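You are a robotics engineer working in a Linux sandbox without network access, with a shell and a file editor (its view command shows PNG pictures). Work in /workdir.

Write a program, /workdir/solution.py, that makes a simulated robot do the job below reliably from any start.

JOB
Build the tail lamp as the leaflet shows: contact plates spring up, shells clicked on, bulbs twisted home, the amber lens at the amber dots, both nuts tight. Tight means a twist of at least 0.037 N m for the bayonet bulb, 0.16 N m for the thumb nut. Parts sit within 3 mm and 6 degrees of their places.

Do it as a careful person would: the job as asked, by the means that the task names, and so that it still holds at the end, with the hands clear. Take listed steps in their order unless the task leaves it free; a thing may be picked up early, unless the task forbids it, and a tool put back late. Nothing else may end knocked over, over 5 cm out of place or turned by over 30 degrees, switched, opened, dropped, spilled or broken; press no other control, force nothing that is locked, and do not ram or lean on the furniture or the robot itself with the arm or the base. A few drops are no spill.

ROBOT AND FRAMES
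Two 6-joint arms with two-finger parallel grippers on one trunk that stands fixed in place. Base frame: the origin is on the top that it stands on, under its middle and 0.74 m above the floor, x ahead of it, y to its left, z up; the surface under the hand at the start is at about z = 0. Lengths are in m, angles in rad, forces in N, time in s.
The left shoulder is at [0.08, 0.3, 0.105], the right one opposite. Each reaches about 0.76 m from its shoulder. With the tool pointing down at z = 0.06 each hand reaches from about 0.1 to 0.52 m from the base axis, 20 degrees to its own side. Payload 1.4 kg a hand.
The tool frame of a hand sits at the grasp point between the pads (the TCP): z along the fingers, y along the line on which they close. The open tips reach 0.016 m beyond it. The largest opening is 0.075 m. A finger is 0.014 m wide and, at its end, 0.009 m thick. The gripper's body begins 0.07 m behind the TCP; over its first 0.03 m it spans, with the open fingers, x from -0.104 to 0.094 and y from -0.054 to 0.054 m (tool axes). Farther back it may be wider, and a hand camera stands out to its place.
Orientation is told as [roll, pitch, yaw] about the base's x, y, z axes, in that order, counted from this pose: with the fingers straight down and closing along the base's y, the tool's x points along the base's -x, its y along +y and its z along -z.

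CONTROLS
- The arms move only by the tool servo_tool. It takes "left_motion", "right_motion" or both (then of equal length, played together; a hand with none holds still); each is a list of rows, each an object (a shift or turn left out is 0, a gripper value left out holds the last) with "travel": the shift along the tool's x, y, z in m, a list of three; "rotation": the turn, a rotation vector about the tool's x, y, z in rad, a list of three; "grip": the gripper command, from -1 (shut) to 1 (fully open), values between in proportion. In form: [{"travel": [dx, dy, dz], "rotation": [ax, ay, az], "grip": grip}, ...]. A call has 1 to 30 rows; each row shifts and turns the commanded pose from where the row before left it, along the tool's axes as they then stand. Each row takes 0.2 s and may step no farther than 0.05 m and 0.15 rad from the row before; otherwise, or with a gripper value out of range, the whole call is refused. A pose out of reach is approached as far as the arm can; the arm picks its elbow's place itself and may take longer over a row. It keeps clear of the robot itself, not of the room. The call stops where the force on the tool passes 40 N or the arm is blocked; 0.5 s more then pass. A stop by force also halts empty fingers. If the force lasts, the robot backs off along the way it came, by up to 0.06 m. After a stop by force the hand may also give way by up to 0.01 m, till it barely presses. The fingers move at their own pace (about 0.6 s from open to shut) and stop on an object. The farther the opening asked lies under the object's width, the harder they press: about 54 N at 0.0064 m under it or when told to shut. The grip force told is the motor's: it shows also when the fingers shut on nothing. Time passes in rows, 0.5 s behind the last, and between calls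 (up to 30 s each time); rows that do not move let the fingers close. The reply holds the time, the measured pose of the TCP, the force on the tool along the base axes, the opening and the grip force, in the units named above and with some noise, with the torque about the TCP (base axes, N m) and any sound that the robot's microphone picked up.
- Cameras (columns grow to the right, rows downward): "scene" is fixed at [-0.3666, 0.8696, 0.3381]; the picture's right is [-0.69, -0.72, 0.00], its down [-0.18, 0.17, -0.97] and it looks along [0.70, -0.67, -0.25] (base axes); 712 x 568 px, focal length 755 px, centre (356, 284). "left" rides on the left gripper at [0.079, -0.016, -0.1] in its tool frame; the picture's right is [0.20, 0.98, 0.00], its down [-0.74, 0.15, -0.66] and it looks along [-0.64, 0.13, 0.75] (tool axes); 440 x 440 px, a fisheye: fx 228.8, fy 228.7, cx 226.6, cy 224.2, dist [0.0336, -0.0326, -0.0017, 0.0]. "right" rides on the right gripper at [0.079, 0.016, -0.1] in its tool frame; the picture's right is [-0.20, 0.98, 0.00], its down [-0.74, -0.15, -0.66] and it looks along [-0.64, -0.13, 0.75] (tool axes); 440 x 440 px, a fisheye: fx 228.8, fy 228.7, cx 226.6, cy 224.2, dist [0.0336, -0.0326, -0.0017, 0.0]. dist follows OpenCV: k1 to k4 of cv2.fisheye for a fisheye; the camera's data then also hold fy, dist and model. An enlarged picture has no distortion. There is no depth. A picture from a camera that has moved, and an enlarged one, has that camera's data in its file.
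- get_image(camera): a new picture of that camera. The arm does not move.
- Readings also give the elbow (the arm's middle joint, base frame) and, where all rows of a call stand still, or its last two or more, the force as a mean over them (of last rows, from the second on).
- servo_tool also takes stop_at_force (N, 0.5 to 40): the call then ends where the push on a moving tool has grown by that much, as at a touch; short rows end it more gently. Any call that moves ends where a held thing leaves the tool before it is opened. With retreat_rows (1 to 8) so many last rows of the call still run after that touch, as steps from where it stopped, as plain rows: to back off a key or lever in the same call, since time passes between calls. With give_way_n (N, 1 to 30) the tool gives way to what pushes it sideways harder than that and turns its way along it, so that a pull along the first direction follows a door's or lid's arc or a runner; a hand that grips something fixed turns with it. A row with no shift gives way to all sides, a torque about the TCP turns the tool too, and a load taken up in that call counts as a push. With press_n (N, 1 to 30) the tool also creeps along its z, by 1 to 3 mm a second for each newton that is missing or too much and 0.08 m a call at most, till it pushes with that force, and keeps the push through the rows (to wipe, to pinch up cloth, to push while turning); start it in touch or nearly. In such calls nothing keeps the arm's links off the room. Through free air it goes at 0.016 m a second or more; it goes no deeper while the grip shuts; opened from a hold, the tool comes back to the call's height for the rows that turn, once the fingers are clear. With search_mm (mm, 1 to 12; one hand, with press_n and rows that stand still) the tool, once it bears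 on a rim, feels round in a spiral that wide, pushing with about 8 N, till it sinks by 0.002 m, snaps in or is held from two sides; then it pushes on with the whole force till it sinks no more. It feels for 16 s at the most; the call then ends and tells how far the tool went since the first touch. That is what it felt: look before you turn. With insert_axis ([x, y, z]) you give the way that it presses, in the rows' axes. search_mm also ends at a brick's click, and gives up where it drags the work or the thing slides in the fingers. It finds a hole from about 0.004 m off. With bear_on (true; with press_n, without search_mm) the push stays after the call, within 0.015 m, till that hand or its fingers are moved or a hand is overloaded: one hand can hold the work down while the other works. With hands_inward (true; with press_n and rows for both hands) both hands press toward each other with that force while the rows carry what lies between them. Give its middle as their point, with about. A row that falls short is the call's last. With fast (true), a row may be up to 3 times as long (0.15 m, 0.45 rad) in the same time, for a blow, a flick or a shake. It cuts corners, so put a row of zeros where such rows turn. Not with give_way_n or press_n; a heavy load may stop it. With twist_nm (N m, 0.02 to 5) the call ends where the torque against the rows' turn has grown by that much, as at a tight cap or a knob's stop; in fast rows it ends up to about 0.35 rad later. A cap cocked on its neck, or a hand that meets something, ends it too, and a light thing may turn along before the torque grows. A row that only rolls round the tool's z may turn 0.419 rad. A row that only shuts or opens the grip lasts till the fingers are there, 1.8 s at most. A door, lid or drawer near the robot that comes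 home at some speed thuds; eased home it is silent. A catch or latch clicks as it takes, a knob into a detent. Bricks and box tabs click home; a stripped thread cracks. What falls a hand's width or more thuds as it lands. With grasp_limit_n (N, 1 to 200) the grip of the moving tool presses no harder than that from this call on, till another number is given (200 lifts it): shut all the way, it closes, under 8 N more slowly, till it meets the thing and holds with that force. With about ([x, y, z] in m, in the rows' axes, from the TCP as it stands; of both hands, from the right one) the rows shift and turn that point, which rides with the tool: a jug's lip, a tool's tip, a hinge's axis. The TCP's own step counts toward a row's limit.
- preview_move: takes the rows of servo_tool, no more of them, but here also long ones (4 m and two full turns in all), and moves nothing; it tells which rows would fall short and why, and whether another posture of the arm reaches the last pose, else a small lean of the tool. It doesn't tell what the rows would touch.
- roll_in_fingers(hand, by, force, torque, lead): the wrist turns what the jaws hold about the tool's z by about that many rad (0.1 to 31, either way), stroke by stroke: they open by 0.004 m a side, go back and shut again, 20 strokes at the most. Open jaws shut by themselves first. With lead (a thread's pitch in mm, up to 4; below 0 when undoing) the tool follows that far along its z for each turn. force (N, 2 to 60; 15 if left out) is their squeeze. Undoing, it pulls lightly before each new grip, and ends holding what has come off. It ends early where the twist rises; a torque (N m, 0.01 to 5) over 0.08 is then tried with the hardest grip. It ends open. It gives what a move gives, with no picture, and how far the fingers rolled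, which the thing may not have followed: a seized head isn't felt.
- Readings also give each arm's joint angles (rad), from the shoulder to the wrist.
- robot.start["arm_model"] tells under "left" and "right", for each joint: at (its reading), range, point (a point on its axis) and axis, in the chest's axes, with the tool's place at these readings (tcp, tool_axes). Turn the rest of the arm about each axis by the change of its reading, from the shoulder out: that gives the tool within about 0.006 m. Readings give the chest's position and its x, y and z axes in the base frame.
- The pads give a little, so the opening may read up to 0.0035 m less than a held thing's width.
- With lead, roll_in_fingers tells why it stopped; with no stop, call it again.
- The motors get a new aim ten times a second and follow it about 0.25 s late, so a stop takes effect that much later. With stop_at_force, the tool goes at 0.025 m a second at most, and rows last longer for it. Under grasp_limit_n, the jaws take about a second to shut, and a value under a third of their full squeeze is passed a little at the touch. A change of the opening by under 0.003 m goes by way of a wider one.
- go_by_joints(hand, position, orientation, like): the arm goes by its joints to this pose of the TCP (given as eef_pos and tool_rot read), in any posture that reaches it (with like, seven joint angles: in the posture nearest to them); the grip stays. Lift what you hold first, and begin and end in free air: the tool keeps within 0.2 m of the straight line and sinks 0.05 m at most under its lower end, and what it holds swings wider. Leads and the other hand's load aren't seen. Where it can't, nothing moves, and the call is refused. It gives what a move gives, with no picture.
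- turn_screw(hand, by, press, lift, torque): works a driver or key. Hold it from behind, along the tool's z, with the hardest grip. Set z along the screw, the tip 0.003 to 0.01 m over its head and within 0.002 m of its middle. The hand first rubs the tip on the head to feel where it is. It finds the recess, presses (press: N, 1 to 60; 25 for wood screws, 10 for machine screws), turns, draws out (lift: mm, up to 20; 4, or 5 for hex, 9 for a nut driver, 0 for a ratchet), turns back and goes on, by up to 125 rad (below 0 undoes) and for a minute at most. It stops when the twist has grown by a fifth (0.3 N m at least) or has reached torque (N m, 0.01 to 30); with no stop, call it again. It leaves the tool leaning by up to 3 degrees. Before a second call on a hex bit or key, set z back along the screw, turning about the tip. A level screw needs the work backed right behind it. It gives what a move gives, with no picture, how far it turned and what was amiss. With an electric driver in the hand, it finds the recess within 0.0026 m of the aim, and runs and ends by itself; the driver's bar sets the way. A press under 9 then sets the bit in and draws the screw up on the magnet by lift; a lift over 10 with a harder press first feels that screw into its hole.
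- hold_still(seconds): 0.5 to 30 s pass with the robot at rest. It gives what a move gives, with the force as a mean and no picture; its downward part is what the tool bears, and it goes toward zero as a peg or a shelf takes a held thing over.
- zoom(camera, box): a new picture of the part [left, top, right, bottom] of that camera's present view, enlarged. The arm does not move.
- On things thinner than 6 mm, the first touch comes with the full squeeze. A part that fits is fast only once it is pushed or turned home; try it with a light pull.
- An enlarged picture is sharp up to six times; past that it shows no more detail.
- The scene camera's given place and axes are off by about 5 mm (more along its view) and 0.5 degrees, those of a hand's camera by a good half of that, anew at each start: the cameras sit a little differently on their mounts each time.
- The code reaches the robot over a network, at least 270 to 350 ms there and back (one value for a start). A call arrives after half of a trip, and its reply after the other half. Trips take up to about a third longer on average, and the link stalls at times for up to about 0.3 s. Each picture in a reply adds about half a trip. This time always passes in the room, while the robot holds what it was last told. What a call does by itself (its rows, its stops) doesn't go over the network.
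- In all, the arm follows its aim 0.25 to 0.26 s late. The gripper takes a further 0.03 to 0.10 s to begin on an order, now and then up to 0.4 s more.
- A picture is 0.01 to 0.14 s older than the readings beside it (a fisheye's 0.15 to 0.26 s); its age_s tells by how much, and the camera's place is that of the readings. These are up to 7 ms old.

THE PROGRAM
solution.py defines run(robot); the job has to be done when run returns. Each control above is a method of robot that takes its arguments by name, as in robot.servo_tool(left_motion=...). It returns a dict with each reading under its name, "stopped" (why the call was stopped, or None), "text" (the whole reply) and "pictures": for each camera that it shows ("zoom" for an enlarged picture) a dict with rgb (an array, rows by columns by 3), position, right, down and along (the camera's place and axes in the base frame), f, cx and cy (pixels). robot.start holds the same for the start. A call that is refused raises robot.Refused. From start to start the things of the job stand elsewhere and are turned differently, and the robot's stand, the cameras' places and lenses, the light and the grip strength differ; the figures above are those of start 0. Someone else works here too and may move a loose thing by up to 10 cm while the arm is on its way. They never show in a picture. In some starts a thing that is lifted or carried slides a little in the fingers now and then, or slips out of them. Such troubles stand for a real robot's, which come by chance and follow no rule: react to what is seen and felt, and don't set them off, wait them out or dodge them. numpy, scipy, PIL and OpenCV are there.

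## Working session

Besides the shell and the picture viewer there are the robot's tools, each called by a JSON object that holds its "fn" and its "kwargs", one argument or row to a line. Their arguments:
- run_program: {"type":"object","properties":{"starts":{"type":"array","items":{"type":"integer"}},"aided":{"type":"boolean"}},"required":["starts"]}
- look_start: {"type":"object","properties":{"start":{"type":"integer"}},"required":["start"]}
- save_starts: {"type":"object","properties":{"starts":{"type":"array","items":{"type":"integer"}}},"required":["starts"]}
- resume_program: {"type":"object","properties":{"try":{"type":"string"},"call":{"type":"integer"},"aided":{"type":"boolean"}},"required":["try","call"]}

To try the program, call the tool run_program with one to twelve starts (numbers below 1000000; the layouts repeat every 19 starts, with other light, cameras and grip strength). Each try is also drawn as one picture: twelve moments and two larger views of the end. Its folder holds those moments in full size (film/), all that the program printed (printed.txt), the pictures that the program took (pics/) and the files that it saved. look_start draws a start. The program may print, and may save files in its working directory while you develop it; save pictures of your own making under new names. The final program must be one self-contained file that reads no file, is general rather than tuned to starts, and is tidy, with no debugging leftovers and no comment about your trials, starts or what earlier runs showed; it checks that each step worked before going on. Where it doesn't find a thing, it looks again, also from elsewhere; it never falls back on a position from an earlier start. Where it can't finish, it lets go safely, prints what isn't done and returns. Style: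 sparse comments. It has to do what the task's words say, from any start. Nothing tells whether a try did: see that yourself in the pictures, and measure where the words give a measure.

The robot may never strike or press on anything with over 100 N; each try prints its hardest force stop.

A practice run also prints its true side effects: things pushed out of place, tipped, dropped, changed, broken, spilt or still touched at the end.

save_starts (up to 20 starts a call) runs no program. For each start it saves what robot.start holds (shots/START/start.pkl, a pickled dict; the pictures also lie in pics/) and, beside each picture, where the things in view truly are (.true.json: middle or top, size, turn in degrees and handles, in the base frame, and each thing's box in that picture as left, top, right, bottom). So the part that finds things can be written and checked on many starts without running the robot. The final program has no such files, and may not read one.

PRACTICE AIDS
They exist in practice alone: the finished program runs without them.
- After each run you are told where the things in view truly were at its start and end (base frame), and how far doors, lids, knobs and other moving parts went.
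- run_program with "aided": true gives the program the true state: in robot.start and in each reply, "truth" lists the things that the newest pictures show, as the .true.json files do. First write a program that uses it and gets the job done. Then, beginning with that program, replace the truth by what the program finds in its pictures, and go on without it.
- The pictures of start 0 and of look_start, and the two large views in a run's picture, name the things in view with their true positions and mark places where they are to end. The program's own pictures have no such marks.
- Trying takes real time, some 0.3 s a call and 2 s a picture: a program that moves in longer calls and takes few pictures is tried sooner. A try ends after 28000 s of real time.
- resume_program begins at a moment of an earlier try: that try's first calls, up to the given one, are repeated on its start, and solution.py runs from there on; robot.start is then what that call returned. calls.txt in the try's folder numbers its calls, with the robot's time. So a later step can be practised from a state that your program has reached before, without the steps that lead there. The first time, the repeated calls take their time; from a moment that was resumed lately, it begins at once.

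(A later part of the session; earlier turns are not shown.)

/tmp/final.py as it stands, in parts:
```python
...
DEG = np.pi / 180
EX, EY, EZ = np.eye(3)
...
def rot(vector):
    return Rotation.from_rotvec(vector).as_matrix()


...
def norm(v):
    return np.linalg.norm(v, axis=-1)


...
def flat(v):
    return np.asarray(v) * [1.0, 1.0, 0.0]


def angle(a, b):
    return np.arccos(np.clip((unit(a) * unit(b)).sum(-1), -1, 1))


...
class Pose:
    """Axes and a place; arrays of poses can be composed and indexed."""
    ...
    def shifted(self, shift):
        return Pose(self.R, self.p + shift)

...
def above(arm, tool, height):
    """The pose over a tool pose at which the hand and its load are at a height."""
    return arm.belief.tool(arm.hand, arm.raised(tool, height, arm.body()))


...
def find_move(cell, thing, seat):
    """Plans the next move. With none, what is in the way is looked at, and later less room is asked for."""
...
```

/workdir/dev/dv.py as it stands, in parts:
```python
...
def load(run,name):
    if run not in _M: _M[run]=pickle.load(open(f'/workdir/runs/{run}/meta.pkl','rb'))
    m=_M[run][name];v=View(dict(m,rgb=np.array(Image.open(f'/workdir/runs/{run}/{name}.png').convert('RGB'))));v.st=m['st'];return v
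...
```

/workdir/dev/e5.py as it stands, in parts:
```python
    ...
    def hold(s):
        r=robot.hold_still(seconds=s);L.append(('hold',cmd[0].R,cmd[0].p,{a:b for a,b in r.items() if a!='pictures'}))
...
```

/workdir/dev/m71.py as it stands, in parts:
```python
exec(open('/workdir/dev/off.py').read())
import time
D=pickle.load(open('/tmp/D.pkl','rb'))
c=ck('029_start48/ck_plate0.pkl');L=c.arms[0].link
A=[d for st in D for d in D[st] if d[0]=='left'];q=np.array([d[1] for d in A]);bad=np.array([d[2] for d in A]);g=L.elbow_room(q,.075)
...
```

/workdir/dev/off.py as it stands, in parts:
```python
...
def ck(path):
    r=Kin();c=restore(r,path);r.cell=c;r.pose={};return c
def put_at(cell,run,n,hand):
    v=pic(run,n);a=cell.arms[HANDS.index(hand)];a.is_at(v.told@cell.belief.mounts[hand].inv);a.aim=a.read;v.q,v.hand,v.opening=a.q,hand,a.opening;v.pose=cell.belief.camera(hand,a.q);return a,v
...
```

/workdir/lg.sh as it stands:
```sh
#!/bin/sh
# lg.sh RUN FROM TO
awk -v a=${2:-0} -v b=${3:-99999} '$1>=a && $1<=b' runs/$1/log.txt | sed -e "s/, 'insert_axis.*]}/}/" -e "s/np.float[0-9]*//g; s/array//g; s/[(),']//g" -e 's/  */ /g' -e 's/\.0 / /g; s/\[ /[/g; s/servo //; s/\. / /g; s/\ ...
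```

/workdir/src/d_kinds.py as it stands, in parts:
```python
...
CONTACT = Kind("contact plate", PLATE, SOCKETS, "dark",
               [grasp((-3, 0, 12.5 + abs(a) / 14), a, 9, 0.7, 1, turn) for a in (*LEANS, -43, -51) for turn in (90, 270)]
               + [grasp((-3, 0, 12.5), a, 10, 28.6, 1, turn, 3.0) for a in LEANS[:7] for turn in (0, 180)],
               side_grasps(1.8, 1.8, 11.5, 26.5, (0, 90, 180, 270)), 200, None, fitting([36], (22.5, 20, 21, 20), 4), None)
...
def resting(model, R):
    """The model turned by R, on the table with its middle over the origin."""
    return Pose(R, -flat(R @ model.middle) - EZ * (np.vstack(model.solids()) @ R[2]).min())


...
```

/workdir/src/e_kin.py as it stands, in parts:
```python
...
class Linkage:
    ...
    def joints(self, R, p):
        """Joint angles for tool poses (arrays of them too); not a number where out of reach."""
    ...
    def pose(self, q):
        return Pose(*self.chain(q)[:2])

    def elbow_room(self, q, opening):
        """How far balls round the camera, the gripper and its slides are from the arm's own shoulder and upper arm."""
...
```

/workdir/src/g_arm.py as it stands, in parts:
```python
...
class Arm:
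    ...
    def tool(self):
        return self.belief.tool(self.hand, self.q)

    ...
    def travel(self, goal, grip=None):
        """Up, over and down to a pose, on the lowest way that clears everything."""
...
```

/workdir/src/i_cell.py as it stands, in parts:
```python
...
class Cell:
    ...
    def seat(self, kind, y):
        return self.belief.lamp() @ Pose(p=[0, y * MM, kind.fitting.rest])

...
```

View /workdir/runs/033_start53/film.png

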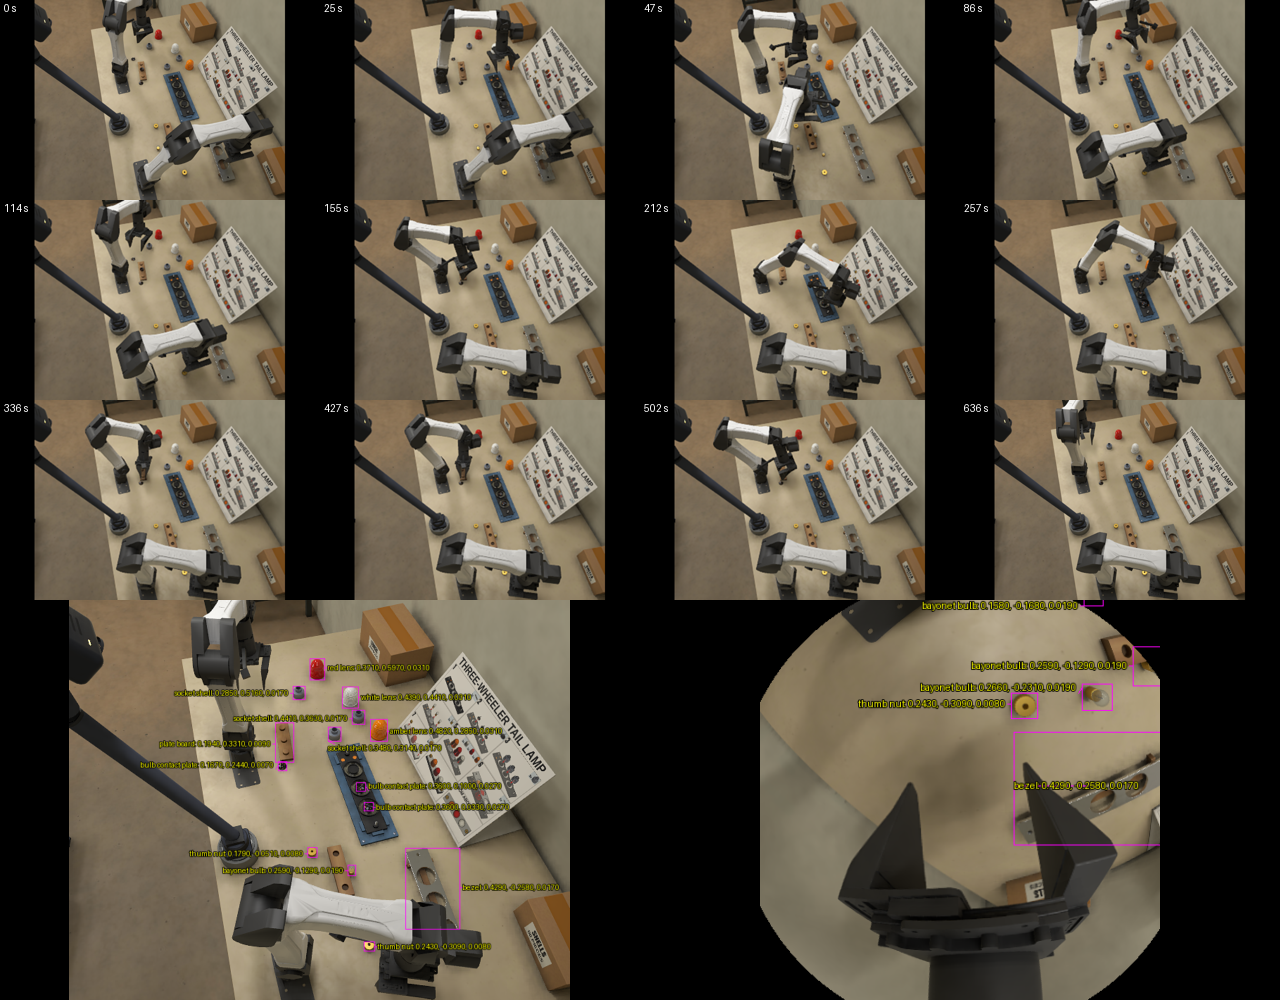

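```bash
cd /workdir && cat dev/off.py; sed -n 1,12p runs/033_start53/calls.txt | cut -c1-300; grep -n "^172\|^ *172" runs/033_start53/calls.txt | cut -c1-600; cat src/l_handle.py
```

```text
# offline: cell from a checkpoint with a kinematic robot
exec(open('/workdir/dev/dv.py').read())
import os
os.makedirs('/tmp/off',exist_ok=True);os.chdir('/tmp/off')
_r=open('/workdir/dev/rec.py').read();N=[0];SC=np.array([MM]*3+[DEG]*3)
exec(_r[_r.index('def restore'):_r.index('def wrap')])
class Kin:
    class Refused(Exception): pass
    def __init__(s): s.trail=[];s.t=0
    def servo_tool(s,**k):
        h='left' if 'left_motion' in k else 'right';a=s.cell.arms[HANDS.index(h)];p=s.pose.setdefault(h,a.aim);w=a.opening
        for row in k[h+'_motion']:
            p=p@Pose(rot(row['rotation']),row['travel']);s.trail.append((h,a.link.joints(p.R,p.p)))
            if 'grip' in row: w=(row['grip']+1)/2*.075
        s.pose[h]=p
        return {'t':0,'stopped':None,'text':'',h+'_eef_pos':p.p,h+'_tool_rot':Rotation.from_matrix(p.R@TOOL_DOWN).as_euler('xyz'),h+'_grip_width':w,h+'_joint angles':[0]*7,h+'_wrist_force':[0]*3,h+'_ft_torque':[0]*3}
def ck(path):
    r=Kin();c=restore(r,path);r.cell=c;r.pose={};return c
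def put_at(cell,run,n,hand):
    v=pic(run,n);a=cell.arms[HANDS.index(hand)];a.is_at(v.told@cell.belief.mounts[hand].inv);a.aim=a.read;v.q,v.hand,v.opening=a.q,hand,a.opening;v.pose=cell.belief.camera(hand,a.q);return a,v
def show_trail(c,a,without=None):
    room=c.room(without)
    for h,q in c.robot.trail:
        pts=c.belief.tool(h,q)(a.body());i=room.gaps(pts).argmin();print(np.round(np.degrees(q)),'tcp',np.round(c.belief.tool(h,q).p*1000),'gap %.0f'%(room.gaps(pts).min()*1000),np.round(pts[i]*1000),'wr %.0f'%(room.wrist_gaps(a.link,q)*1000))
def show_room(cell,out='/tmp/a.png',without=None,pts=None,box=(0,.75,-.8,.8)):
    room=cell.room(without);h=np.zeros(Room.SHAPE)
    for k in range(len(room.field)): h[room.field[k]<=0]=k+1
    im=cv2.applyColorMap(np.uint8(np.sqrt(h/30)*255),cv2.COLORMAP_VIRIDIS)[...,::-1].copy();im[cell.bare&(h==0)]=(200,200,200)
    if pts is not None: im[Room.index(np.array(pts))]=(255,0,0)
    (x0,y0),(x1,y1)=np.int32(Room.cells(np.array([[box[0],box[2]],[box[1],box[3]]])));im=im[y0:y1,x0:x1].transpose(1,0,2)[::-1,::-1]
    Image.fromarray(cv2.resize(im,None,fx=2,fy=2,interpolation=cv2.INTER_NEAREST)).save(out)
NAMED={'bulb contact plate':CONTACT,'socket shell':SOCKET,'bayonet bulb':LIGHT,'amber lens':AMBER,'red lens':RED,'white lens':WHITE,'bezel':FRAME,'thumb nut':THUMB}
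def start(st): return pickle.load(open(f'/workdir/shots/{st}/start.pkl','rb'))
def truth(st):
    seen={}
    for f in glob.glob(f'/workdir/shots/{st}/**/*.true.json',recursive=True):
        d=json.load(open(f))
        for t in (d['things'] if isinstance(d,dict) else d): seen[(t['name'],*t.get('centre',t.get('top',())))]=t
    return list(seen.values())
1 5.5 s servo_tool
2 5.8 s get_image
3 8.8 s servo_tool
4 9.1 s get_image
5 12.0 s servo_tool
6 12.3 s get_image
7 19.5 s servo_tool
8 21.2 s servo_tool
9 21.5 s get_image
10 24.6 s servo_tool
11 24.9 s get_image
12 30.8 s servo_tool
172:172 449.9 s servo_tool


# ---------------------------------------------------------------- handling parts

def above(arm, tool, height):
    """The pose over a tool pose at which the hand and its load are at a height."""
    return arm.belief.tool(arm.hand, arm.raised(tool, height, arm.body()))


def holds(arm, width):
    return arm.held is not None and abs(arm.opening + 1.5 * MM - width) < 4 * MM


def take(cell, thing, move, lift):
    arm, name = move.arm, thing.kind.name
    cell.engage(arm)
    thing.tried.append((arm.hand, (thing.pose @ move.hold).R))
    arm.travel(above(arm, thing.pose @ move.hold, thing.top + 0.015), move.opening)
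    if not sight_thing(arm, thing, 15 * MM) and not sight_thing(arm, thing, 35 * MM, 0.6):
        raise Failed(f"the {name} is not where it was")
    tool = thing.pose @ move.hold
    up = unit(EZ - tool.R[:, 1] * tool.R[2, 1])
    arm.line(tool.shifted(up * (10 * MM + max(thing.top - tool(EZ * 0.016)[2] - 0.015, 0))), step=8 * MM)
    if not sight_thing(arm, thing, 5 * MM):
        raise Failed(f"the {name} is not where it was")
    tool = thing.pose @ move.hold
    arm.line(tool.shifted(up * 5 * MM), tool, step=5 * MM)
    if norm(tool.minus(arm.tool)[:3]) > 1.5 * MM:
        arm.line(tool)
    arm.grip(0, grasp_limit_n=thing.kind.squeeze)
    arm.held, arm.grasp = thing, move.hold.inv
    if holds(arm, move.grasp.width):
        if not lift:
            return
        arm.line(arm.tool.shifted(EZ * 0.022), step=6 * MM)
        if sight_held(arm) and norm((arm.grasp @ move.hold).p) < 9 * MM:
            thing.tried = []
            return
        arm.line(tool.shifted(EZ * 2 * MM), step=6 * MM, free=False)
    arm.held, thing.pose = None, tool @ move.hold.inv
    raise Failed(f"the fingers missed the {name}")


def let_go(arm, thing):
    """Opens the hand a little and lifts it clear of a thing."""
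    arm.held = None
    arm.grip(min(arm.opening + 14 * MM, OPENING))
    arm.line(above(arm, arm.tool, thing.top + 0.012), step=8 * MM)


def put_down(arm, goal):
    thing = arm.held
    arm.travel(goal.shifted(EZ * 0.02) @ arm.grasp.inv)
    sight_held(arm, known=True)
    if goal(np.vstack(thing.model.solids()))[:, 2].min() > 3 * MM and not thing.upright:
        arm.line(goal @ arm.grasp.inv, step=5 * MM)
    else:
        arm.line(goal.shifted(EZ * 6 * MM) @ arm.grasp.inv, step=5 * MM)
        arm.press(3, 0.012)
    thing.pose, thing.sure = arm.tool @ arm.grasp, False
    let_go(arm, thing)


def free_place(cell, arm):
    """Where the held thing is most easily put down as it is held, if anywhere."""
    thing, room = arm.held, cell.room(arm.held)
    spots = cell.spots(room, thing)
    if len(spots):
        goals = stack([Pose(p=spot) for spot in spots])[:, None] @ turns(12) @ resting(thing.model, thing.pose.R)
        costs = strain(arm, room, goals @ arm.grasp.inv, arm.opening + 14 * MM, 0.02) + 5 * norm(goals.p - thing.pose.p)
        if np.isfinite(costs.min()):
            return goals[np.unravel_index(np.argmin(costs), costs.shape)]
    return None


def recover(cell, thing, move, origin, seat):
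    """After a mishap: leaves the hand empty and clear, and the thing to be looked at anew."""
    arm = move.arm
    if holds(arm, move.grasp.width):
        thing.pose = arm.tool @ arm.grasp
        if thing.partly_in(seat):
            return let_go(arm, thing)
    thing.sure = False
    for back in (False, True):
        if holds(arm, move.grasp.width) and (thing.kind is not CONTACT or sight_held(arm)):
            thing.pose = arm.tool @ arm.grasp
            with contextlib.suppress(Failed):
                return put_down(arm, origin if back else free_place(cell, arm) or origin)
    if arm.held:
        thing.pose = Pose(p=flat(arm.tool(arm.grasp.p))) if thing.kind is not FRAME else arm.tool @ arm.grasp
        if holds(arm, move.grasp.width) and thing.kind is not CONTACT:
            arm.press(3, 0.06)
    let_go(arm, thing)
```

```bash
cd /workdir && ls runs/033_start53/fit | sed -n '/^17/p' | head; ls runs/033_start53/pics | grep '^1[67]' | head -20; cat > dev/m72.py <<'E'
exec(open('/workdir/dev/off.py').read())
import sys
for run,ckn,n in(('033_start53','ck_plate0',170),('033_start53','ck_plate0',177),('033_start53','ck_plate0',184),('033_start54','ck_plate0',0),('033_start48','ck_plate0',0)):
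    if not n: continue
    c=ck(f'{run}/{ckn}.pkl');f=sorted(glob.glob(f'/workdir/runs/{run}/fit/{n+1}_*.pkl'))[-1];d=pickle.load(open(f,'rb'));pose=Pose(d[2],d[3])
    t=min((t for t in c.things if t.kind is CONTACT),key=lambda t:norm(t.middle-pose.p));t.pose=resting(t.model,pose.R).shifted(flat(pose.p));t.sure=True;t.setbacks=0
    try: a,v=put_at(c,run,n,'left')
    except Exception as e: print(e);continue
    a.opening=.075;a.held=None;t.tried=[]
    m=find_move(c,t,c.seat(CONTACT,66));tool=t.pose@m.hold
    print(run,n,m.cost,m.opening,angle(m.hold.z,-EZ)/DEG,tool.z)
    a.travel(above(a,tool,t.top+.015),m.opening)
    for i,(h,q) in enumerate(c.robot.trail): print(i+1,np.degrees(q).round(),a.link.pose(q).p*1000,'%.0f %.0f'%(a.link.elbow_room(q,.075)*1e3,a.link.elbow_room(q,.023)*1e3))
    break
E
python3 dev/m72.py
```

```text
161_left.json
161_left.png
162_zoom.json
162_zoom.png
169_left.json
169_left.png
170_zoom.json
170_zoom.png
177_left.json
177_left.png
178_zoom.json
178_zoom.pngTraceback (most recent call last):
  File "/workdir/dev/m72.py", line 5, in <module>
    c=ck(f'{run}/{ckn}.pkl');f=sorted(glob.glob(f'/workdir/runs/{run}/fit/{n+1}_*.pkl'))[-1];d=pickle.load(open(f,'rb'));pose=Pose(d[2],d[3])
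                               ~~~~~~~~~~~~~~~~~~~~~~~~~~~~~~~~~~~~~~~~~~~~~~~~~~~~~~~~~^^^^
IndexError: list index out of range
```

```bash
cd /workdir && cat > dev/m72.py <<'E'
exec(open('/workdir/dev/off.py').read())
run,ckn,n='033_start53','ck_plate0',169
for yaw in(-20,70,160,250):
    c=ck(f'{run}/{ckn}.pkl');pose=Pose(rot(EZ*yaw*DEG),[.1573,.2435,0])
    t=min((t for t in c.things if t.kind is CONTACT),key=lambda t:norm(t.middle-pose.p));t.pose=pose;t.sure=True;t.setbacks=0
    a,v=put_at(c,run,n,'left')
    a.opening=.075;a.held=None;t.tried=[]
    m=find_move(c,t,c.seat(CONTACT,66));tool=t.pose@m.hold
    print(run,yaw,m.cost,m.opening,angle(m.hold.z,-EZ)/DEG,tool.z,np.degrees(a.joints(tool.R,tool.p)),a.link.elbow_room(a.joints(tool.R,tool.p),.023))
    a.travel(above(a,tool,t.top+.015),m.opening)
    for i,(h,q) in list(enumerate(c.robot.trail))[-7:]: print(i+1,np.degrees(q).round(),a.link.pose(q).p*1000,'%.0f %.0f'%(a.link.elbow_room(q,.075)*1e3,a.link.elbow_room(q,.023)*1e3))
E
python3 dev/m72.py; cat dev/m67.py | head -60
```

```text
exec(open('/workdir/dev/off.py').read())
from scipy.optimize import minimize
D=pickle.load(open('/tmp/D.pkl','rb'))
out,s0=pickle.load(open(f'/workdir/runs/032_start48/data.pkl','rb'))
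class R: start=s0
c=Cell(R);L,Rr=(a.link for a in c.arms)
A=[(d[1],.075,d[2],d[3]) for st in D for d in D[st] if d[0]=='left']+[(q,.011 if n[0]=='blade' else .035,'every' not in t,t) for lay,h,n,q,t in out if h=='left']
q=np.array([d[0] for d in A]);op=np.array([d[1] for d in A]);bad=np.array([d[2] for d in A])
T=L.pose(q);_,_,pts,ax=L.chain(q)
def seg(P,a,b):
    d=b-a;t=np.clip(((P-a)*d).sum(-1)/(d*d).sum(-1),0,1);return norm(P-a-t[...,None]*d)
names='cx cy cz cr  bx by bz br  tx ty tz tr  fx fy fz fr  mx mz mr colh colr shl shr upr upo pm'.split()
x0=np.array([80,-16,-105,25, -44,35,-85,30, 0,5,5,10, -40,20,-50,25, -44,-130,30, 50,40,20,35,25,0,0.])
def gaps(x):
    cx,cy,cz,cr,bx,by,bz,br,tx,ty,tz,tr,fx,fy,fz,fr,mx,mz,mr,colh,colr,shl,shr,upr,upo,pm=x*MM;h=op/2;o=0*h
    S=[(cx+o,cy+o,cz+o,cr),(mx+o,o,mz+o,mr)]+[s for k in(-1,1) for s in((bx+o,k*by+o,bz+o,br),(tx+o,k*(ty+h),tz+o,tr),(fx+o,k*(fy+h),fz+o,fr))]
    C=np.array([s[:3] for s in S]).transpose(2,0,1);r=np.array([s[3] for s in S])
    P=C@T.R.transpose(0,2,1)+T.p[:,None]
    n=np.cross(ax[:,1],unit(pts[:,2]-pts[:,1]))*upo
    return np.stack([seg(P,L.base+EZ*.0,L.base+EZ*colh)-colr,seg(P,(pts[:,1]-ax[:,1]*shl)[:,None],(pts[:,1]+ax[:,1]*shl)[:,None])-shr,seg(P,(pts[:,1]+n)[:,None],(pts[:,2]+n)[:,None])-upr,
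        norm(np.maximum(np.abs(P-L.base-EZ*.011)-[.036,.1,.011],0))-pm],-1)-r[:,None]
def loss(x,s):
    g=gaps(x).reshape(len(q),-1)/MM;m=-s*np.log(np.exp(-(g-g.min(1,keepdims=True))/s).sum(1))+g.min(1)
    return np.log1p(np.logaddexp(0,np.where(bad,m,-m)/s)).sum()+((x-x0)**2).sum()/800
x=x0
for s in(5,3,1.5): x=minimize(loss,x,args=(s,),method='BFGS',options=dict(maxiter=150)).x
g=gaps(x)/MM;m=g.min((1,2));print(dict(zip(names,x.round().tolist())));print('wrong ok',((m<0)&~bad).sum(),'wrong bad',((m>0)&bad).sum(),len(bad),'bad with m>5',((m>5)&bad).sum())
from collections import Counter
print(Counter(np.unravel_index(g[i].argmin(),g[i].shape) for i in np.where(np.abs(m)<8)[0]).most_common(12))
for i in np.where(bad&(m>3))[0][:14]: print(np.round(T.p[i]*1000),np.round(np.degrees(q[i])),op[i],round(m[i]),np.unravel_index(g[i].argmin(),g[i].shape),A[i][3][26:60],A[i][3].split(';')[1])Traceback (most recent call last):
  File "/workdir/dev/m72.py", line 6, in <module>
    a,v=put_at(c,run,n,'left')
        ~~~~~~^^^^^^^^^^^^^^^^
  File "<string>", line 20, in put_at
  File "<string>", line 49, in pic
ValueError: 169 is not in list
```

```bash
cd /workdir && sed -n 40,60p dev/dv.py; W=200 ./lg.sh 033_start53 160 172; tail -n 3 runs/033_start53/calls.txt
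```

```text
                A+=J.T@(J*w[:,None]);c+=J.T@(w*off)
            S=A[6:,:6]@np.linalg.inv(A[:6,:6]);H+=A[6:,6:]-S@A[:6,6:];b+=c[6:]-S@c[:6];o.append if 0 else None
            o_share=f.share
        for a,x in zip(free,np.linalg.solve(H,b)): g[a]+=x
    if report: print({a:round(float(g[a]),2) for a in g})
    return g
MODELS=dict(shell=SHELL,lens=LENS,bulb=BULB,nut=NUT,stud=STUD,Plate=PLATE,Bezel=BEZEL,Lamp=LAMP)
def pic(run,n):
    calls=[int(l.split()[0]) for l in open(f'/workdir/runs/{run}/calls.txt') if l.split()[-1] in('zoom','get_image')]
    fs=[x for x in sorted(glob.glob(f'/workdir/runs/{run}/pics/*.png'),key=lambda x:int(x.split('/')[-1].split('_')[0]))];f=fs[calls.index(n)-len(calls)]
    return View(dict(json.load(open(f[:-4]+'.json')),rgb=np.array(Image.open(f).convert('RGB'))))
def case(path):
    run=path.split('/')[-3];n,name=path.split('/')[-1][:-4].split('_');d=pickle.load(open(path,'rb'));v=pic(run,int(n));v.pose=Pose(d[0],d[1])
    v.hidden=np.unpackbits(d[6])[:v.hidden.size].reshape(v.hidden.shape);v.n=int(n)
    return v,MODELS.get(name),Pose(d[2],d[3]),Pose(d[4],d[5]),d[7],d[8],d[9]
SC=np.array([MM]*3+[DEG]*3)
160 l 1 t407 [157.4 237.7 55.4] F [1 2 0] Tz-0.02 w36.7 
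161 l 3 t408 [158.3 238.5 54.9] F [-3 1 -2] Tz0.07 w36.7 
161 ## examine contact plate [156.5 241.6 3 ] 1.00
162 l 23 t415 [161.3 249.4 81.8] F [2 -1 2] Tz-0.05 w74.6 
164 recognised contact plate 0.75 [157.3 242.8 4 ] 0
164 ## take contact plate [157.3 242.8 3 ] tilt 0 left cost 8.3 lean 20 final 0
165 l 17 t427 [171.3 237.2 72.5] F [3 0 1] Tz0.05 w22.8 ["left hand out of reach approached as far as the arm can: row 14 row 14: the arm would meet the robots body; short by 0.016 m and 0.017 rad"]
166 sync l [171.5 236.8 71.9] 
166 FAILED in travel the left hand did not get where it was sent
166 ## recover
167 l 1 t430 [171.6 236.9 72 ] F [0 0 0] Tz0.00 w37 
168 l 3 t431 [172.2 236.9 72.6] F [-4 1 -2] Tz-0.01 w37 
168 ## examine contact plate [157.3 242.8 3 ] 1.00
169 l 16 t436 [161.1 250.8 82 ] F [2 -2 3] Tz0.01 w74.7 
171 recognised contact plate 0.75 [157.3 243.5 3.5] 0
171 ## take contact plate [157.3 243.5 3 ] tilt 0 left cost 9.8 lean 37 final 0
172 l 24 t450 [162.4 235 66.1] F [1 -2 -1] Tz-0.07 w23.1 ["left hand out of reach approached as far as the arm can: row 21 row 21: the arm would meet the robots body; short by 0.004 m and 0 rad"]
230 629.7 s servo_tool
231 631.1 s servo_tool
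232 635.7 s servo_tool
```

```bash
cd /workdir && sed -i 's/,169$/,170/' dev/m72.py && python3 dev/m72.py
```

```text
033_start53 -20 0.7472543502410873 0.022699999999999998 10.000000000649905 [ 0.06  0.16 -0.98] [-63.1  -22.72 135.26  71.47   9.91  48.96] 0.018879655452028556
17 [-52. -17. 114.  85.  10.  50.] [207.11 215.52  95.14] 45 67
18 [-54. -17. 115.  84.  11.  55.] [208.93 208.76  93.57] 47 71
19 [-57. -19. 119.  83.  11.  56.] [196.41 213.64  82.85] 31 55
20 [-62. -25. 127.  81.  10.  50.] [167.37 228.21  60.89] -4 20
21 [-63. -25. 131.  78.   9.  48.] [161.56 231.91  45.26] -11 13
22 [-63. -25. 131.  78.   9.  48.] [161.56 231.91  45.26] -11 13
23 [-63. -25. 131.  78.   9.  48.] [161.56 231.91  45.26] -11 13
033_start53 70 2.417110846140732 0.011699999999999999 20.00000000031485 [-0.32  0.12 -0.94] [-28.22   1.05 121.38  75.01   0.24  -5.38] 0.009085788531176316
7 [-27.  -2. 103.  90.  -0.  -9.] [204.93 217.08  93.96] 51 51
8 [-29.   4. 100.  92.  -1.  -7.] [209.14 210.94  89.99] 53 53
9 [-29.   2. 106.  89.   0.  -6.] [196.58 221.38  73.21] 42 42
10 [-28.  -2. 115.  85.   1.  -5.] [173.82 236.77  55.48] 21 21
11 [-28.  -2. 118.  81.   1.  -5.] [169.15 239.82  40.97] 15 15
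12 [-28.  -2. 118.  81.   1.  -5.] [169.15 239.82  40.97] 15 15
13 [-28.  -2. 118.  81.   1.  -5.] [169.15 239.82  40.97] 15 15
033_start53 160 0.5591902135642518 0.022699999999999998 0.00011459665254114654 [ 0.  0. -1.] [-51.44 -29.9  136.49  70.74   2.4   61.04] 0.020570869211904826
17 [-43. -21. 115.  83.   3.  59.] [212.8  218.23  93.76] 45 68
18 [-45. -21. 115.  82.   3.  64.] [216.23 211.19  92.81] 49 72
19 [-47. -24. 120.  81.   3.  66.] [204.12 215.8   82.3 ] 33 55
20 [-51. -31. 128.  80.   3.  61.] [177.03 230.83  61.6 ] -2 24
21 [-51. -32. 132.  77.   2.  61.] [170.64 233.73  45.81] -9 16
22 [-51. -32. 132.  77.   2.  61.] [170.64 233.73  45.81] -9 16
23 [-51. -32. 132.  77.   2.  61.] [170.64 233.73  45.81] -9 16
033_start53 250 3.246425934879032 0.011699999999999999 30.000000000198483 [-0.47  0.17 -0.87] [-26.12  11.72 115.94  79.87   0.29  -3.1 ] 0.022457280976145397
8 [-25.   6.  99.  96.  -0.  -7.] [207.87 223.03  93.64] 50 50
9 [-27.  12.  95.  98.  -0.  -4.] [212.73 219.05  89.42] 51 51
10 [-27.  12. 101.  95.   1.  -3.] [200.81 228.36  72.8 ] 43 43
11 [-26.   8. 110.  89.   1.  -3.] [176.58 242.87  54.53] 26 26
12 [-26.   8. 113.  85.   1.  -3.] [171.39 245.88  39.79] 21 21
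13 [-26.   8. 113.  85.   1.  -3.] [171.39 245.88  39.79] 21 21
14 [-26.   8. 113.  85.   1.  -3.] [171.39 245.88  39.79] 21 21
```

```bash
cd /workdir && grep -n "follow(\|travel(" src/*.py | cut -c1-170; W=190 ./lg.sh 033_start47 60 175 | grep -v "fit Lamp\|sync"
```

```text
src/g_arm.py:190:    def travel(self, goal, grip=None):
src/g_arm.py:207:        self.follow(max(routes, key=lambda route: route[0])[1], grip)
src/g_arm.py:209:    def follow(self, path, grip=None):
src/i_cell.py:95:        arm.travel(self.belief.tool(arm.hand, np.r_[side * swing, np.radians([-10, 99, 90, 0, 0])]), OPENING)
src/j_survey.py:88:                arm.travel(cell.belief.tool(arm.hand, q), OPENING)
src/j_survey.py:90:                arm.follow(np.linspace(arm.q, q, 30), OPENING)
src/k_examine.py:128:            arm.travel(tool, OPENING)
src/l_handle.py:18:    arm.travel(above(arm, thing.pose @ move.hold, thing.top + 0.015), move.opening)
src/l_handle.py:53:    arm.travel(goal.shifted(EZ * 0.02) @ arm.grasp.inv)
src/m_fit.py:44:        arm.travel(above(arm, self.tool(halts[0] - 0.01).shifted(-EX * aside), halts[0]))
61 recognised None 0.00 None
61 ## examine contact plate [220.8 211.5 3 ] 0.86
62 r 30 t180 [182.3 -462.2 125.3] F [3 -3 1] Tz0.05 w75 [head pan tilt: [-0.021 0.963]]
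63 r 8 t182 [110 -477.1 129 ] F [1 -3 1] Tz0.07 w75 [head pan tilt: [-0.021 0.963]]
64 l 13 t186 [222.7 209 83.7] F [2 0 2] Tz-0.07 w74.9 [head pan tilt: [-0.021 0.963]]
66 recognised contact plate 0.74 [218.7 209.1 2.8] 0
66 ## take contact plate [218.7 209.1 3 ] tilt 0 left cost 3 lean 20 final 0
67 l 11 t196 [219 204.9 47.1] F [0 2 2] Tz0.06 w22.4 [head pan tilt: [-0.021 0.963]]
68 fit Plate 0.76 177 [218 209.7 2 ] d [-0.7 0.6 2 -0.2 0 -0.1]
69 l 4 t199 [217.4 206.6 37.6] F [3 -4 14] Tz-0.10 w22.3 [head pan tilt: [-0.021 0.963]]
70 fit Plate 0.67 147 [217.4 209.8 1.6] d [-0.6 0.1 -0.4 -0.1 0.2 0.2]
71 l 5 t201 [215.8 208.3 32.7] F [4 -9 32] Tz-0.33 w21.9 [head pan tilt: [-0.021 0.963]]
72 l 3 t203 [215.8 208.2 32.7] F [4 -8 31] Tz-0.38 w21.9 [head pan tilt: [-0.021 0.963]]
73 l 1 t204 [223.4 215.4 32 ] F [5 0 28] Tz0.09 w0 {grasp_limit_n: 200} [head pan tilt: [-0.021 0.963]]
74 l 6 t206 [227.3 212 50.8] F [-1 0 -4] Tz-0.05 w0 [head pan tilt: [-0.021 0.963]]
75 fit Plate 0.09 12 [227 215.2 27.6] d [-1.3 -1.9 -1.2 -0.2 0.7 0.3]
75 fit Plate 0.09 11 [228.5 216.8 28.1] d [0.2 -0.3 -0.7 -0.2 -0.2 0 ]
75 fit Plate 0.09 10 [229.3 215.8 28.4] d [0.2 -0.3 -0.4 -0.2 -0.1 -0.1]
75 fit Plate 0.12 15 [227.5 217.4 26.6] d [0 -0.5 -2.3 -0.2 -0.1 0.2]
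75 fit Plate 0.06 7 [229.9 215 29 ] d [0 -0.3 -0.1 0.1 0.1 -0 ]
75 fit Plate 0.13 23 [223 219.7 17 ] d [-3.7 0.9 -12 -0.2 0.6 0.4]
75 fit Plate 0.09 9 [232.1 212.2 25 ] d [0.9 -1.7 -4.4 -0.6 -0.4 0.3]
75 fit Plate 0.10 16 [223.4 220.5 18.1] d [-2 0.3 -11.4 0.4 0.5 0.5]
75 fit Plate 0.11 11 [231.8 211.5 27.3] d [-0.8 -0.6 -3.1 -0.5 0.1 -0 ]
75 fit Plate 0.07 12 [221.8 221.7 24.6] d [-2 -0.1 -5.8 -0.5 -0.1 0.5]
75 fit Plate 0.11 10 [233.2 209.9 26.6] d [-1 -0.4 -5.4 -0.2 0.3 -0 ]
75 fit Plate 0.11 18 [220 223 27.] d [-2.1 -0.5 -5.1 -2.7 -1.8 0.3]
76 l 7 t212 [214.5 210.6 31.3] F [1 0 10] Tz0.03 w0 [head pan tilt: [-0.021 0.963]]
76 FAILED in take the fingers missed the contact plate
76 ## recover
77 l 1 t213 [213.6 212.3 31.7] F [0 1 7] Tz-0.01 w14 [head pan tilt: [-0.021 0.963]]
78 l 4 t215 [215.9 211.4 43.7] F [0 -1 -3] Tz-0.03 w14.1 [head pan tilt: [-0.021 0.963]]
78 ## examine contact plate [217.4 209.8 4.6] 1.00
79 l 12 t219 [218.1 207.7 84.9] F [2 -2 1] Tz0.00 w74.5 [head pan tilt: [-0.021 0.963]]
81 recognised contact plate 0.77 [205.5 208.8 2.8] 0
81 ## take contact plate [205.5 208.8 3 ] tilt 0 left cost 4.8 lean 30 final 0
82 l 17 t230 [199.4 201.2 45.6] F [1 0 3] Tz-0.06 w50.5 [head pan tilt: [-0.021 0.963]]
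83 fit Plate 0.82 175 [205.3 208 3 ] d [-0.1 -0.7 3 0.4 -0.8 -0.4]
84 l 4 t232 [198.5 201.8 33.8] F [1 1 2] Tz-0.03 w50.5 [head pan tilt: [-0.021 0.963]]
85 fit Plate 0.74 165 [205.3 208.1 3.1] d [-0 0.1 0.1 0.1 -0.2 0.1]
86 l 5 t236 [199.1 202.6 23.8] F [1 -1 2] Tz-0.01 w50.5 [head pan tilt: [-0.021 0.963]]
87 l 1 t237 [199.3 203.3 23.8] F [-1 2 4] Tz0.01 w26.9 {grasp_limit_n: 200} [head pan tilt: [-0.021 0.963]]
88 l 6 t239 [199.2 204.4 47.2] F [0 1 -3] Tz0.03 w26.9 [head pan tilt: [-0.021 0.963]]
89 fit Plate 0.67 143 [205.8 210.8 26.2] d [0.5 0.7 -0.4 -0.5 -0.1 -0.1]
90 l 22 t246 [356.7 -163.6 56.9] F [5 -5 2] Tz0.06 w26.9 [head pan tilt: [-0.021 0.963]]
92 fit Plate 0.63 137 [366.2 -166.9 33.2] d [-0.2 0.4 0.2 0.1 0.2 -0.3]
92 >> look contact_plate -66 l est [3.7 4.4 33.2] tilt 1 true 3 4 33 -60 2
93 l 4 t249 [356.7 -163.8 48.4] F [6 -9 1] Tz-0.02 w26.9 [head pan tilt: [-0.021 0.963]]
95 fit Plate 0.59 127 [361.2 -171 26.6] d [0 -0.1 -0 -0 0.1 -0 ]
95 fit Plate 0.58 126 [361.3 -171.1 26.6] d [0.1 -0.1 -0.1 -0 0.1 -0 ]
95 fit Plate 0.59 127 [361.2 -171 26.6] d [-0.5 0.9 -0.4 4.3 2.5 0 ]
95 fit Plate 0.58 126 [361.3 -171 26.6] d [0.7 -1.2 0.2 -4.3 -2.3 -0.1]
95 fit Plate 0.48 97 [359.4 -168.8 28.4] d [-2.9 4.1 0.9 5.2 3.2 -0 ]
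95 fit Plate 0.41 89 [358.1 -166.4 27.6] d [-1.9 2.4 1.4 1.2 0.6 -0 ]
95 fit Plate 0.35 69 [360.7 -170.7 29.9] d [-2.4 3.7 1.3 0.9 0.8 0.1]
95 fit Plate 0.37 81 [358.4 -166.7 27 ] d [-0.6 0.3 0.9 -2 -1.1 0 ]
95 fit Plate 0.29 57 [362.1 -172.9 30.7] d [-1.9 3.2 0.7 1.6 1.3 -0 ]
95 fit Plate 0.33 68 [356.3 -163.3 28 ] d [-1.5 1.6 1.5 1.9 0.8 -0.1]
95 fit Plate 0.25 54 [363.8 -175.3 30.4] d [-1.1 2.5 -2 -3.1 -1.4 0.1]
95 fit Plate 0.37 75 [354.8 -160.9 29.1] d [-1.7 1.5 1.8 -0.7 -0.6 -0.2]
95 >> look contact_plate -66 l est [-1.2 0.3 26.6] tilt 1 true -2 0 27 -60 1
96 l 5 t256 [357.6 -164.3 45.6] F [4 -7 1] Tz-0.01 w26.9 [head pan tilt: [-0.021 0.963]]
96 settled [-0.2 -0.3 -0.8 -0 0 -0.2] lead [2.3 0.7 1.9 -0.4 -0.5 0.2]
97 l 12 t259 [359.8 -168 41.6] F [3 -5 7] Tz-0.04 w26.9 {press_n: 4} [head pan tilt: [-0.021 0.963]]
99 >> pressed contact_plate -66 l est [2.7 -4.7 21.1] tilt 2 true 1 -6 23 -60 1
100 l 20 t278 [359 -168.3 39.2] F [-2 4 7] Tz0.03 w26.9 {search_mm: 3 press_n: 8} [the left tool went since the first touch: [-0.0005 0.0008 -0.0007] head pan tilt: [-0.021 0.963]]
102 fit Plate 0.62 134 [366.1 -179.1 22.1] d [-0.1 0.1 0 0.1 -0 -0 ]
103 >> STUCK contact_plate -66 l est [3.8 -7.7 22.1] tilt 8 true 3 -6 21 -59 8
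104 l 9 t283 [359.8 -162.3 50.1] F [6 -10 2] Tz0.05 w26.9 [head pan tilt: [-0.021 0.963]]
106 fit Plate 0.60 130 [362.6 -169.9 28.6] d [-0.1 0.1 0.1 -0.2 0.1 -0 ]
106 fit Plate 0.60 131 [362.5 -169.8 28.7] d [-0.1 0.1 0.1 -0.3 0.1 -0 ]
106 fit Plate 0.60 131 [362.5 -169.8 28.7] d [-0.7 1.2 -0.3 4 2.5 0 ]
106 fit Plate 0.60 131 [362.5 -169.8 28.6] d [0.5 -0.9 0.4 -4.5 -2.4 -0.1]
106 fit Plate 0.55 118 [362.3 -169.6 28.8] d [-1.4 2.3 -0.6 8.1 4.7 -0 ]
106 fit Plate 0.41 89 [360.1 -166.3 29.1] d [-1.4 1.6 1.1 -0.1 -0.1 -0 ]
106 fit Plate 0.33 65 [362 -169.7 31.4] d [-2.6 3.7 0.9 2.4 1.9 -0.2]
106 fit Plate 0.33 71 [359.1 -164.8 29.3] d [-1.4 1.3 1.4 -2.5 -1.4 -0 ]
106 fit Plate 0.30 59 [364.1 -172.8 31.8] d [-1.4 2.3 -0.3 3.1 2.2 0.1]
106 fit Plate 0.33 73 [359 -163.9 25.6] d [-0.3 0 -2.7 0.4 -0.2 -0.2]
106 fit Plate 0.21 45 [365.8 -175.4 34.7] d [-0.6 1.4 0.3 -1.4 -0.1 0.2]
106 fit Plate 0.32 65 [355.8 -158.9 31.3] d [-2.1 2.6 2.2 -1.7 -1.1 -0.2]
106 >> look contact_plate -66 l est [0 1.6 28.6] tilt 0 true -1 1 29 -59 1
107 l 5 t289 [358.4 -164.1 48.6] F [3 -3 2] Tz-0.05 w26.9 [head pan tilt: [-0.021 0.963]]
107 settled [0.5 0.3 2.4 -0.2 -0.2 0 ] lead [0.7 -0.7 1.1 -0.2 -0.2 0.1]
108 l 12 t293 [358.5 -164.1 37.7] F [0 0 10] Tz-0.06 w26.9 {press_n: 4} [head pan tilt: [-0.021 0.963]]
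110 >> pressed contact_plate -66 l est [1.2 0 18.1] tilt 1 true 0 0 20 -59 1
111 >> entered contact_plate -66 l est [1.2 0 18.1] tilt 1 true 0 0 20 -59 1
112 l 1 t296 [358.7 -163.4 38.2] F [2 -3 1] Tz0.04 w40.8 [head pan tilt: [-0.021 0.963]]
113 l 5 t298 [359.7 -163.2 60.1] F [0 -2 -3] Tz0.01 w40.8 [head pan tilt: [-0.021 0.963]]
115 fit Plate 0.59 130 [363.1 -171 19.6] d [0.6 0.5 1.6 0.4 0.6 0.5]
115 >> sits True [0.5 0.7 -0.4 -0.2 0.1 0.7]
116 >> LEFT contact_plate -66 l est [1.2 1.1 39.3] tilt 1 true 0 0 20 -59 0
116 == checkpoint plate-66 cpu 61
116 ## examine contact plate [136.4 177.9 3 ] 1.00
117 l 17 t305 [142.5 183.6 84.9] F [0 -2 2] Tz-0.06 w74.8 [head pan tilt: [-0.021 0.963]]
119 recognised contact plate 0.77 [138.1 176.2 10.3] 28
119 ## take contact plate [137.8 177.6 13 ] tilt 28 left cost 2.4 lean 43 final 0
120 l 14 t316 [140.6 173.5 68.4] F [3 -3 1] Tz0.01 w22.2 [head pan tilt: [-0.021 0.963]]
121 fit Plate 0.69 163 [136.3 175.8 9.7] d [-1.8 -0.3 -0.7 0.1 0.9 -0.5]
122 l 6 t319 [136.6 180.7 42.8] F [0 0 2] Tz0.03 w22.2 [head pan tilt: [-0.021 0.963]]
123 fit Plate 0.61 137 [137 175.7 8.9] d [0.7 -0.1 -0.8 1.1 0.5 0.3]
124 l 5 t321 [135.6 180.2 31.8] F [1 1 3] Tz-0.09 w22.2 [head pan tilt: [-0.021 0.963]]
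125 l 1 t323 [135.2 180.1 31.4] F [0 2 0] Tz-0.06 w0.3 {grasp_limit_n: 200} [head pan tilt: [-0.021 0.963]]
126 l 6 t325 [136.2 179.4 53.6] F [1 0 -3] Tz-0.01 w0.3 [head pan tilt: [-0.021 0.963]]
127 fit Plate 0.68 60 [137.4 175.1 31 ] d [-0 0.6 0.5 0.2 -0.2 -0.1]
128 l 21 t331 [355.2 -105.1 56.9] F [0 4 0] Tz0.03 w0.3 [head pan tilt: [-0.021 0.963]]
130 fit Plate 0.67 60 [362.3 -105.9 34.4] d [0.1 -0.1 -0.3 -0.3 0.1 0.2]
130 >> look contact_plate 0 l est [-1.3 -0.6 34.4] tilt 1 true -1 0 34 -74 1
131 l 4 t334 [356.2 -104 50.8] F [-1 2 1] Tz0.00 w0.3 [head pan tilt: [-0.021 0.963]]
133 fit Plate 0.45 40 [361.8 -105 28.1] d [-0.1 -0 -0 0 -0 0 ]
133 fit Plate 0.43 41 [361.1 -104.9 32.7] d [-0.7 0 4.6 -0.1 0 0.4]
133 fit Plate 0.43 41 [361.4 -105.2 31.2] d [0.9 0.1 3.1 -0 -1 0.3]
133 fit Plate 0.41 41 [361.6 -104.8 33.6] d [-1.6 -0.1 5.4 -0.5 0.2 -0.2]
133 fit Plate 0.44 41 [360.7 -105.1 31.5] d [1.4 0.6 3.2 0.4 -0.6 -0.5]
133 fit Plate 0.40 36 [362.4 -105.5 30 ] d [-2 -1.1 1.6 0.2 -1.9 0.2]
133 fit Plate 0.36 33 [361.1 -104.7 26.8] d [3.8 1.5 -2 0.9 -2.1 0.5]
133 fit Plate 0.42 42 [362.4 -104.6 33 ] d [-3.9 -0.7 4 0 0 0.4]
133 fit Plate 0.32 30 [360.5 -105.4 31.3] d [5.5 1.4 1.6 -0.2 0.2 0.4]
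133 fit Plate 0.47 44 [362.8 -104.5 32.5] d [-5.9 -1.2 2.5 -0.7 3 0.7]
133 fit Plate 0.28 30 [362.4 -104.1 25.5] d [10 3.3 -5.9 0.9 -2.9 -0.1]
133 fit Plate 0.46 43 [364.2 -103.8 32.3] d [-7 -1.1 0.5 -0 0.6 -0.2]
133 >> look contact_plate 0 l est [-1.8 0.4 28.1] tilt 0 true -2 1 28 -75 2
134 l 5 t340 [356.9 -102.7 47.5] F [1 -3 4] Tz0.00 w0.3 [head pan tilt: [-0.021 0.963]]
135 l 6 t342 [357.3 -103.1 47.7] F [1 -7 4] Tz0.02 w0.3 [head pan tilt: [-0.021 0.963]]
136 l 6 t344 [356.3 -104.7 46.5] F [-2 8 -1] Tz-0.02 w0.3 [head pan tilt: [-0.021 0.963]]
136 settled [-0.3 -0.7 -0.3 -0.2 0.2 -0 ] lead [-0.1 -0.6 -0.4 -0.1 0.3 -0.1]
137 l 12 t348 [357.1 -104.6 44.9] F [-3 3 6] Tz-0.03 w0.3 {press_n: 4} [head pan tilt: [-0.021 0.963]]
139 >> pressed contact_plate 0 l est [0.4 -0.5 24.4] tilt 1 true -4 -2 23 -76 3
140 l 20 t364 [345.4 -101.9 41.7] F [-1 5 10] Tz-0.01 w0.3 {search_mm: 3 press_n: 8} [the left tool went since the first touch: [-0.0089 0.0026 -0.0012] head pan tilt: [-0.021 0.963]]
142 fit Plate 0.68 62 [354.4 -104.4 23.5] d [0.1 -0 -0 -0.6 0.9 0.1]
143 >> STUCK contact_plate 0 l est [-9.2 0.8 23.5] tilt 7 true -12 -2 21 -75 9
144 l 9 t369 [356.6 -104.4 52.3] F [-2 8 0] Tz0.05 w0.3 [head pan tilt: [-0.021 0.963]]
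146 fit Plate 0.67 60 [361.7 -107.6 30 ] d [-0 0.1 0 -0.1 0.1 -0.1]
146 >> look contact_plate 0 l est [-1.9 -2.2 30 ] tilt 0 true -3 -3 30 -75 2
147 l 5 t372 [355.8 -103.6 46.8] F [-1 -2 4] Tz-0.01 w0.3 [head pan tilt: [-0.021 0.963]]
147 settled [-0.4 0.6 0.1 0.3 -0.2 -0.3] lead [-0.3 -0.8 -1.2 -0.2 0.4 0.1]
148 l 12 t375 [355.7 -103.2 46.2] F [-3 0 7] Tz-0.04 w0.3 {press_n: 4} [head pan tilt: [-0.021 0.963]]
150 >> pressed contact_plate 0 l est [-0.4 0.9 25.8] tilt 1 true -4 -1 24 -76 4
151 l 20 t395 [344.8 -97.4 42.5] F [0 -8 11] Tz0.19 w0.3 {search_mm: 4 press_n: 8} [the left tool went since the first touch: [-0.0097 0.0041 -0.0023] head pan tilt: [-0.021 0.963]]
153 fit Plate 0.68 61 [353.8 -101.1 23.5] d [0.2 -0.1 -0.4 -0.2 0.1 0 ]
154 >> STUCK contact_plate 0 l est [-9.8 4.2 23.5] tilt 7 true -12 2 21 -75 9
155 l 11 t400 [356.6 -104.5 52.7] F [-3 9 0] Tz0.03 w0.3 [head pan tilt: [-0.021 0.963]]
157 fit Plate 0.65 58 [362.2 -106.8 30.2] d [-0.1 0 0.3 -0 -0.1 -0 ]
157 >> look contact_plate 0 l est [-1.4 -1.3 30.2] tilt 0 true -3 -2 30 -75 3
158 l 5 t403 [355.9 -104.1 47.2] F [-2 5 4] Tz-0.05 w0.3 [head pan tilt: [-0.021 0.963]]
158 settled [-0.3 0.2 0.3 0.5 0 -0.3] lead [-0.5 -0.6 -2 -0.3 0.4 0.2]
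159 l 12 t406 [356.2 -103.6 46.8] F [-3 3 6] Tz-0.06 w0.3 {press_n: 4} [head pan tilt: [-0.021 0.963]]
161 >> pressed contact_plate 0 l est [0.1 0.7 26.5] tilt 1 true -3 -1 25 -75 4
162 l 20 t426 [355.2 -108.4 44.3] F [0 10 8] Tz-0.07 w0.3 {search_mm: 5 press_n: 8} [the left tool went since the first touch: [0.0035 -0.003 -0.0011] head pan tilt: [-0.021 0.963]]
164 fit Plate 0.56 50 [364.2 -107.4 25.2] d [0 0 -0 0.1 -0.1 -0.1]
164 fit Plate 0.56 50 [364.1 -107.4 25.2] d [0 0 0 0.2 -0.1 -0.2]
164 fit Plate 0.58 52 [364 -107.4 25.5] d [1.2 0.4 0.5 1.6 -3.7 -0.4]
164 fit Plate 0.62 55 [364.1 -107.3 25.4] d [-1.3 -0.3 -0 -0 1.5 0.3]
164 fit Plate 0.46 42 [363.6 -107.5 26.3] d [2 0.6 1.3 1.6 -3.9 -0.2]
164 fit Plate 0.61 54 [364.1 -107.3 25.6] d [-2.5 -0.6 -0.2 -0.9 3.8 0.1]
164 fit Plate 0.44 41 [362.8 -107.8 27.2] d [3.3 0.9 2 0.3 -1.7 0.3]
164 fit Plate 0.49 43 [365.1 -106.7 24.9] d [-3.5 -0.6 -1.7 0.6 -1.6 -0.2]
164 fit Plate 0.31 30 [363.2 -107.6 26.2] d [6.1 1.9 0.3 0.4 -0.9 -0 ]
164 fit Plate 0.43 37 [365 -106.9 27.5] d [-5.7 -1.3 -0.6 0 0.3 -0.1]
164 fit Plate 0.30 11 [353 -110.9 29.8] d [-1.3 -0.4 2.6 -0.2 0.9 -0.1]
164 fit Plate 0.40 34 [366 -106.4 26.5] d [-7 -1.4 -3.7 -1 2.8 1.1]
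165 >> STUCK contact_plate 0 l est [0.6 -1.9 25.2] tilt 7 true 2 -1 23 -72 9
165 FAILED in run the contact plate does not go into its place
165 ## recover
166 fit Plate 0.56 50 [364.1 -107.4 25.2] d [-0 0 0.1 0.1 0.1 -0 ]
166 fit Plate 0.56 50 [364.1 -107.4 25.2] d [-0 0 0.1 0.1 0.1 -0 ]
166 fit Plate 0.58 52 [363.9 -107.4 25.6] d [1.1 0.4 0.5 1.5 -3.5 -0.3]
166 fit Plate 0.62 55 [364 -107.3 25.4] d [-1.3 -0.3 0 -0.2 1.9 0.4]
166 fit Plate 0.46 42 [363.5 -107.5 26.3] d [2 0.6 1.3 1.6 -4 -0.1]
166 fit Plate 0.64 56 [364 -107.3 25.6] d [-2.6 -0.6 -0.2 -0.8 3.5 0.1]
166 fit Plate 0.42 38 [363.2 -107.6 25 ] d [3.7 1.1 -0.2 0 -0.4 -0 ]
166 fit Plate 0.53 47 [365.2 -106.7 24.3] d [-3.3 -0.5 -2.4 0.6 -2.1 -0 ]
166 fit Plate 0.31 30 [363.1 -107.6 26.2] d [6.1 2 0.4 0.3 -0.6 -0 ]
166 fit Plate 0.44 38 [364.9 -106.8 27.6] d [-5.8 -1.3 -0.5 0 0.2 0 ]
166 fit Plate 0.23 18 [360.3 -106.1 22 ] d [6 4.4 -5.3 0.8 0.3 -0 ]
166 fit Plate 0.37 32 [367.1 -106.1 24.6] d [-6 -1 -5.6 0.2 -0.1 0 ]
167 l 23 t440 [134.6 181.2 51.3] F [0 -2 2] Tz-0.01 w0.3 [head pan tilt: [-0.021 0.963]]
168 fit Plate 0.75 66 [136.8 174.6 29 ] d [0.1 -0.1 -0.1 -0.8 -0.3 0.2]
169 l 5 t442 [135 181.3 47 ] F [0 0 2] Tz0.00 w0.3 ["left hand out of reach approached as far as the arm can: row 2 row 2: the arm would meet the robots body; short by 0.004 m and 0 rad" hea
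170 FAILED in put_down the left hand did not get where it was sent
171 fit Plate 0.74 64 [137 174.6 25 ] d [-0 0 0.2 -1.2 -0.3 0.1]
172 l 9 t447 [136.4 182 51.1] F [-1 -1 2] Tz0.04 w0.3 [head pan tilt: [-0.021 0.963]]
173 fit Plate 0.73 64 [138.3 175.9 29 ] d [0 0 0.1 -0.2 -0 -0 ]
174 l 5 t450 [135.8 180.9 37.5] F [0 1 1] Tz0.00 w0.3 [head pan tilt: [-0.021 0.963]]
175 l 20 t451 [135.8 181 37.5] F [1 1 2] Tz-0.02 w0.3 {press_n: 3} ["left hand out of reach approached as far as the arm can: row 1 row 1: the arm would meet the robots body; short by 0 m an
```

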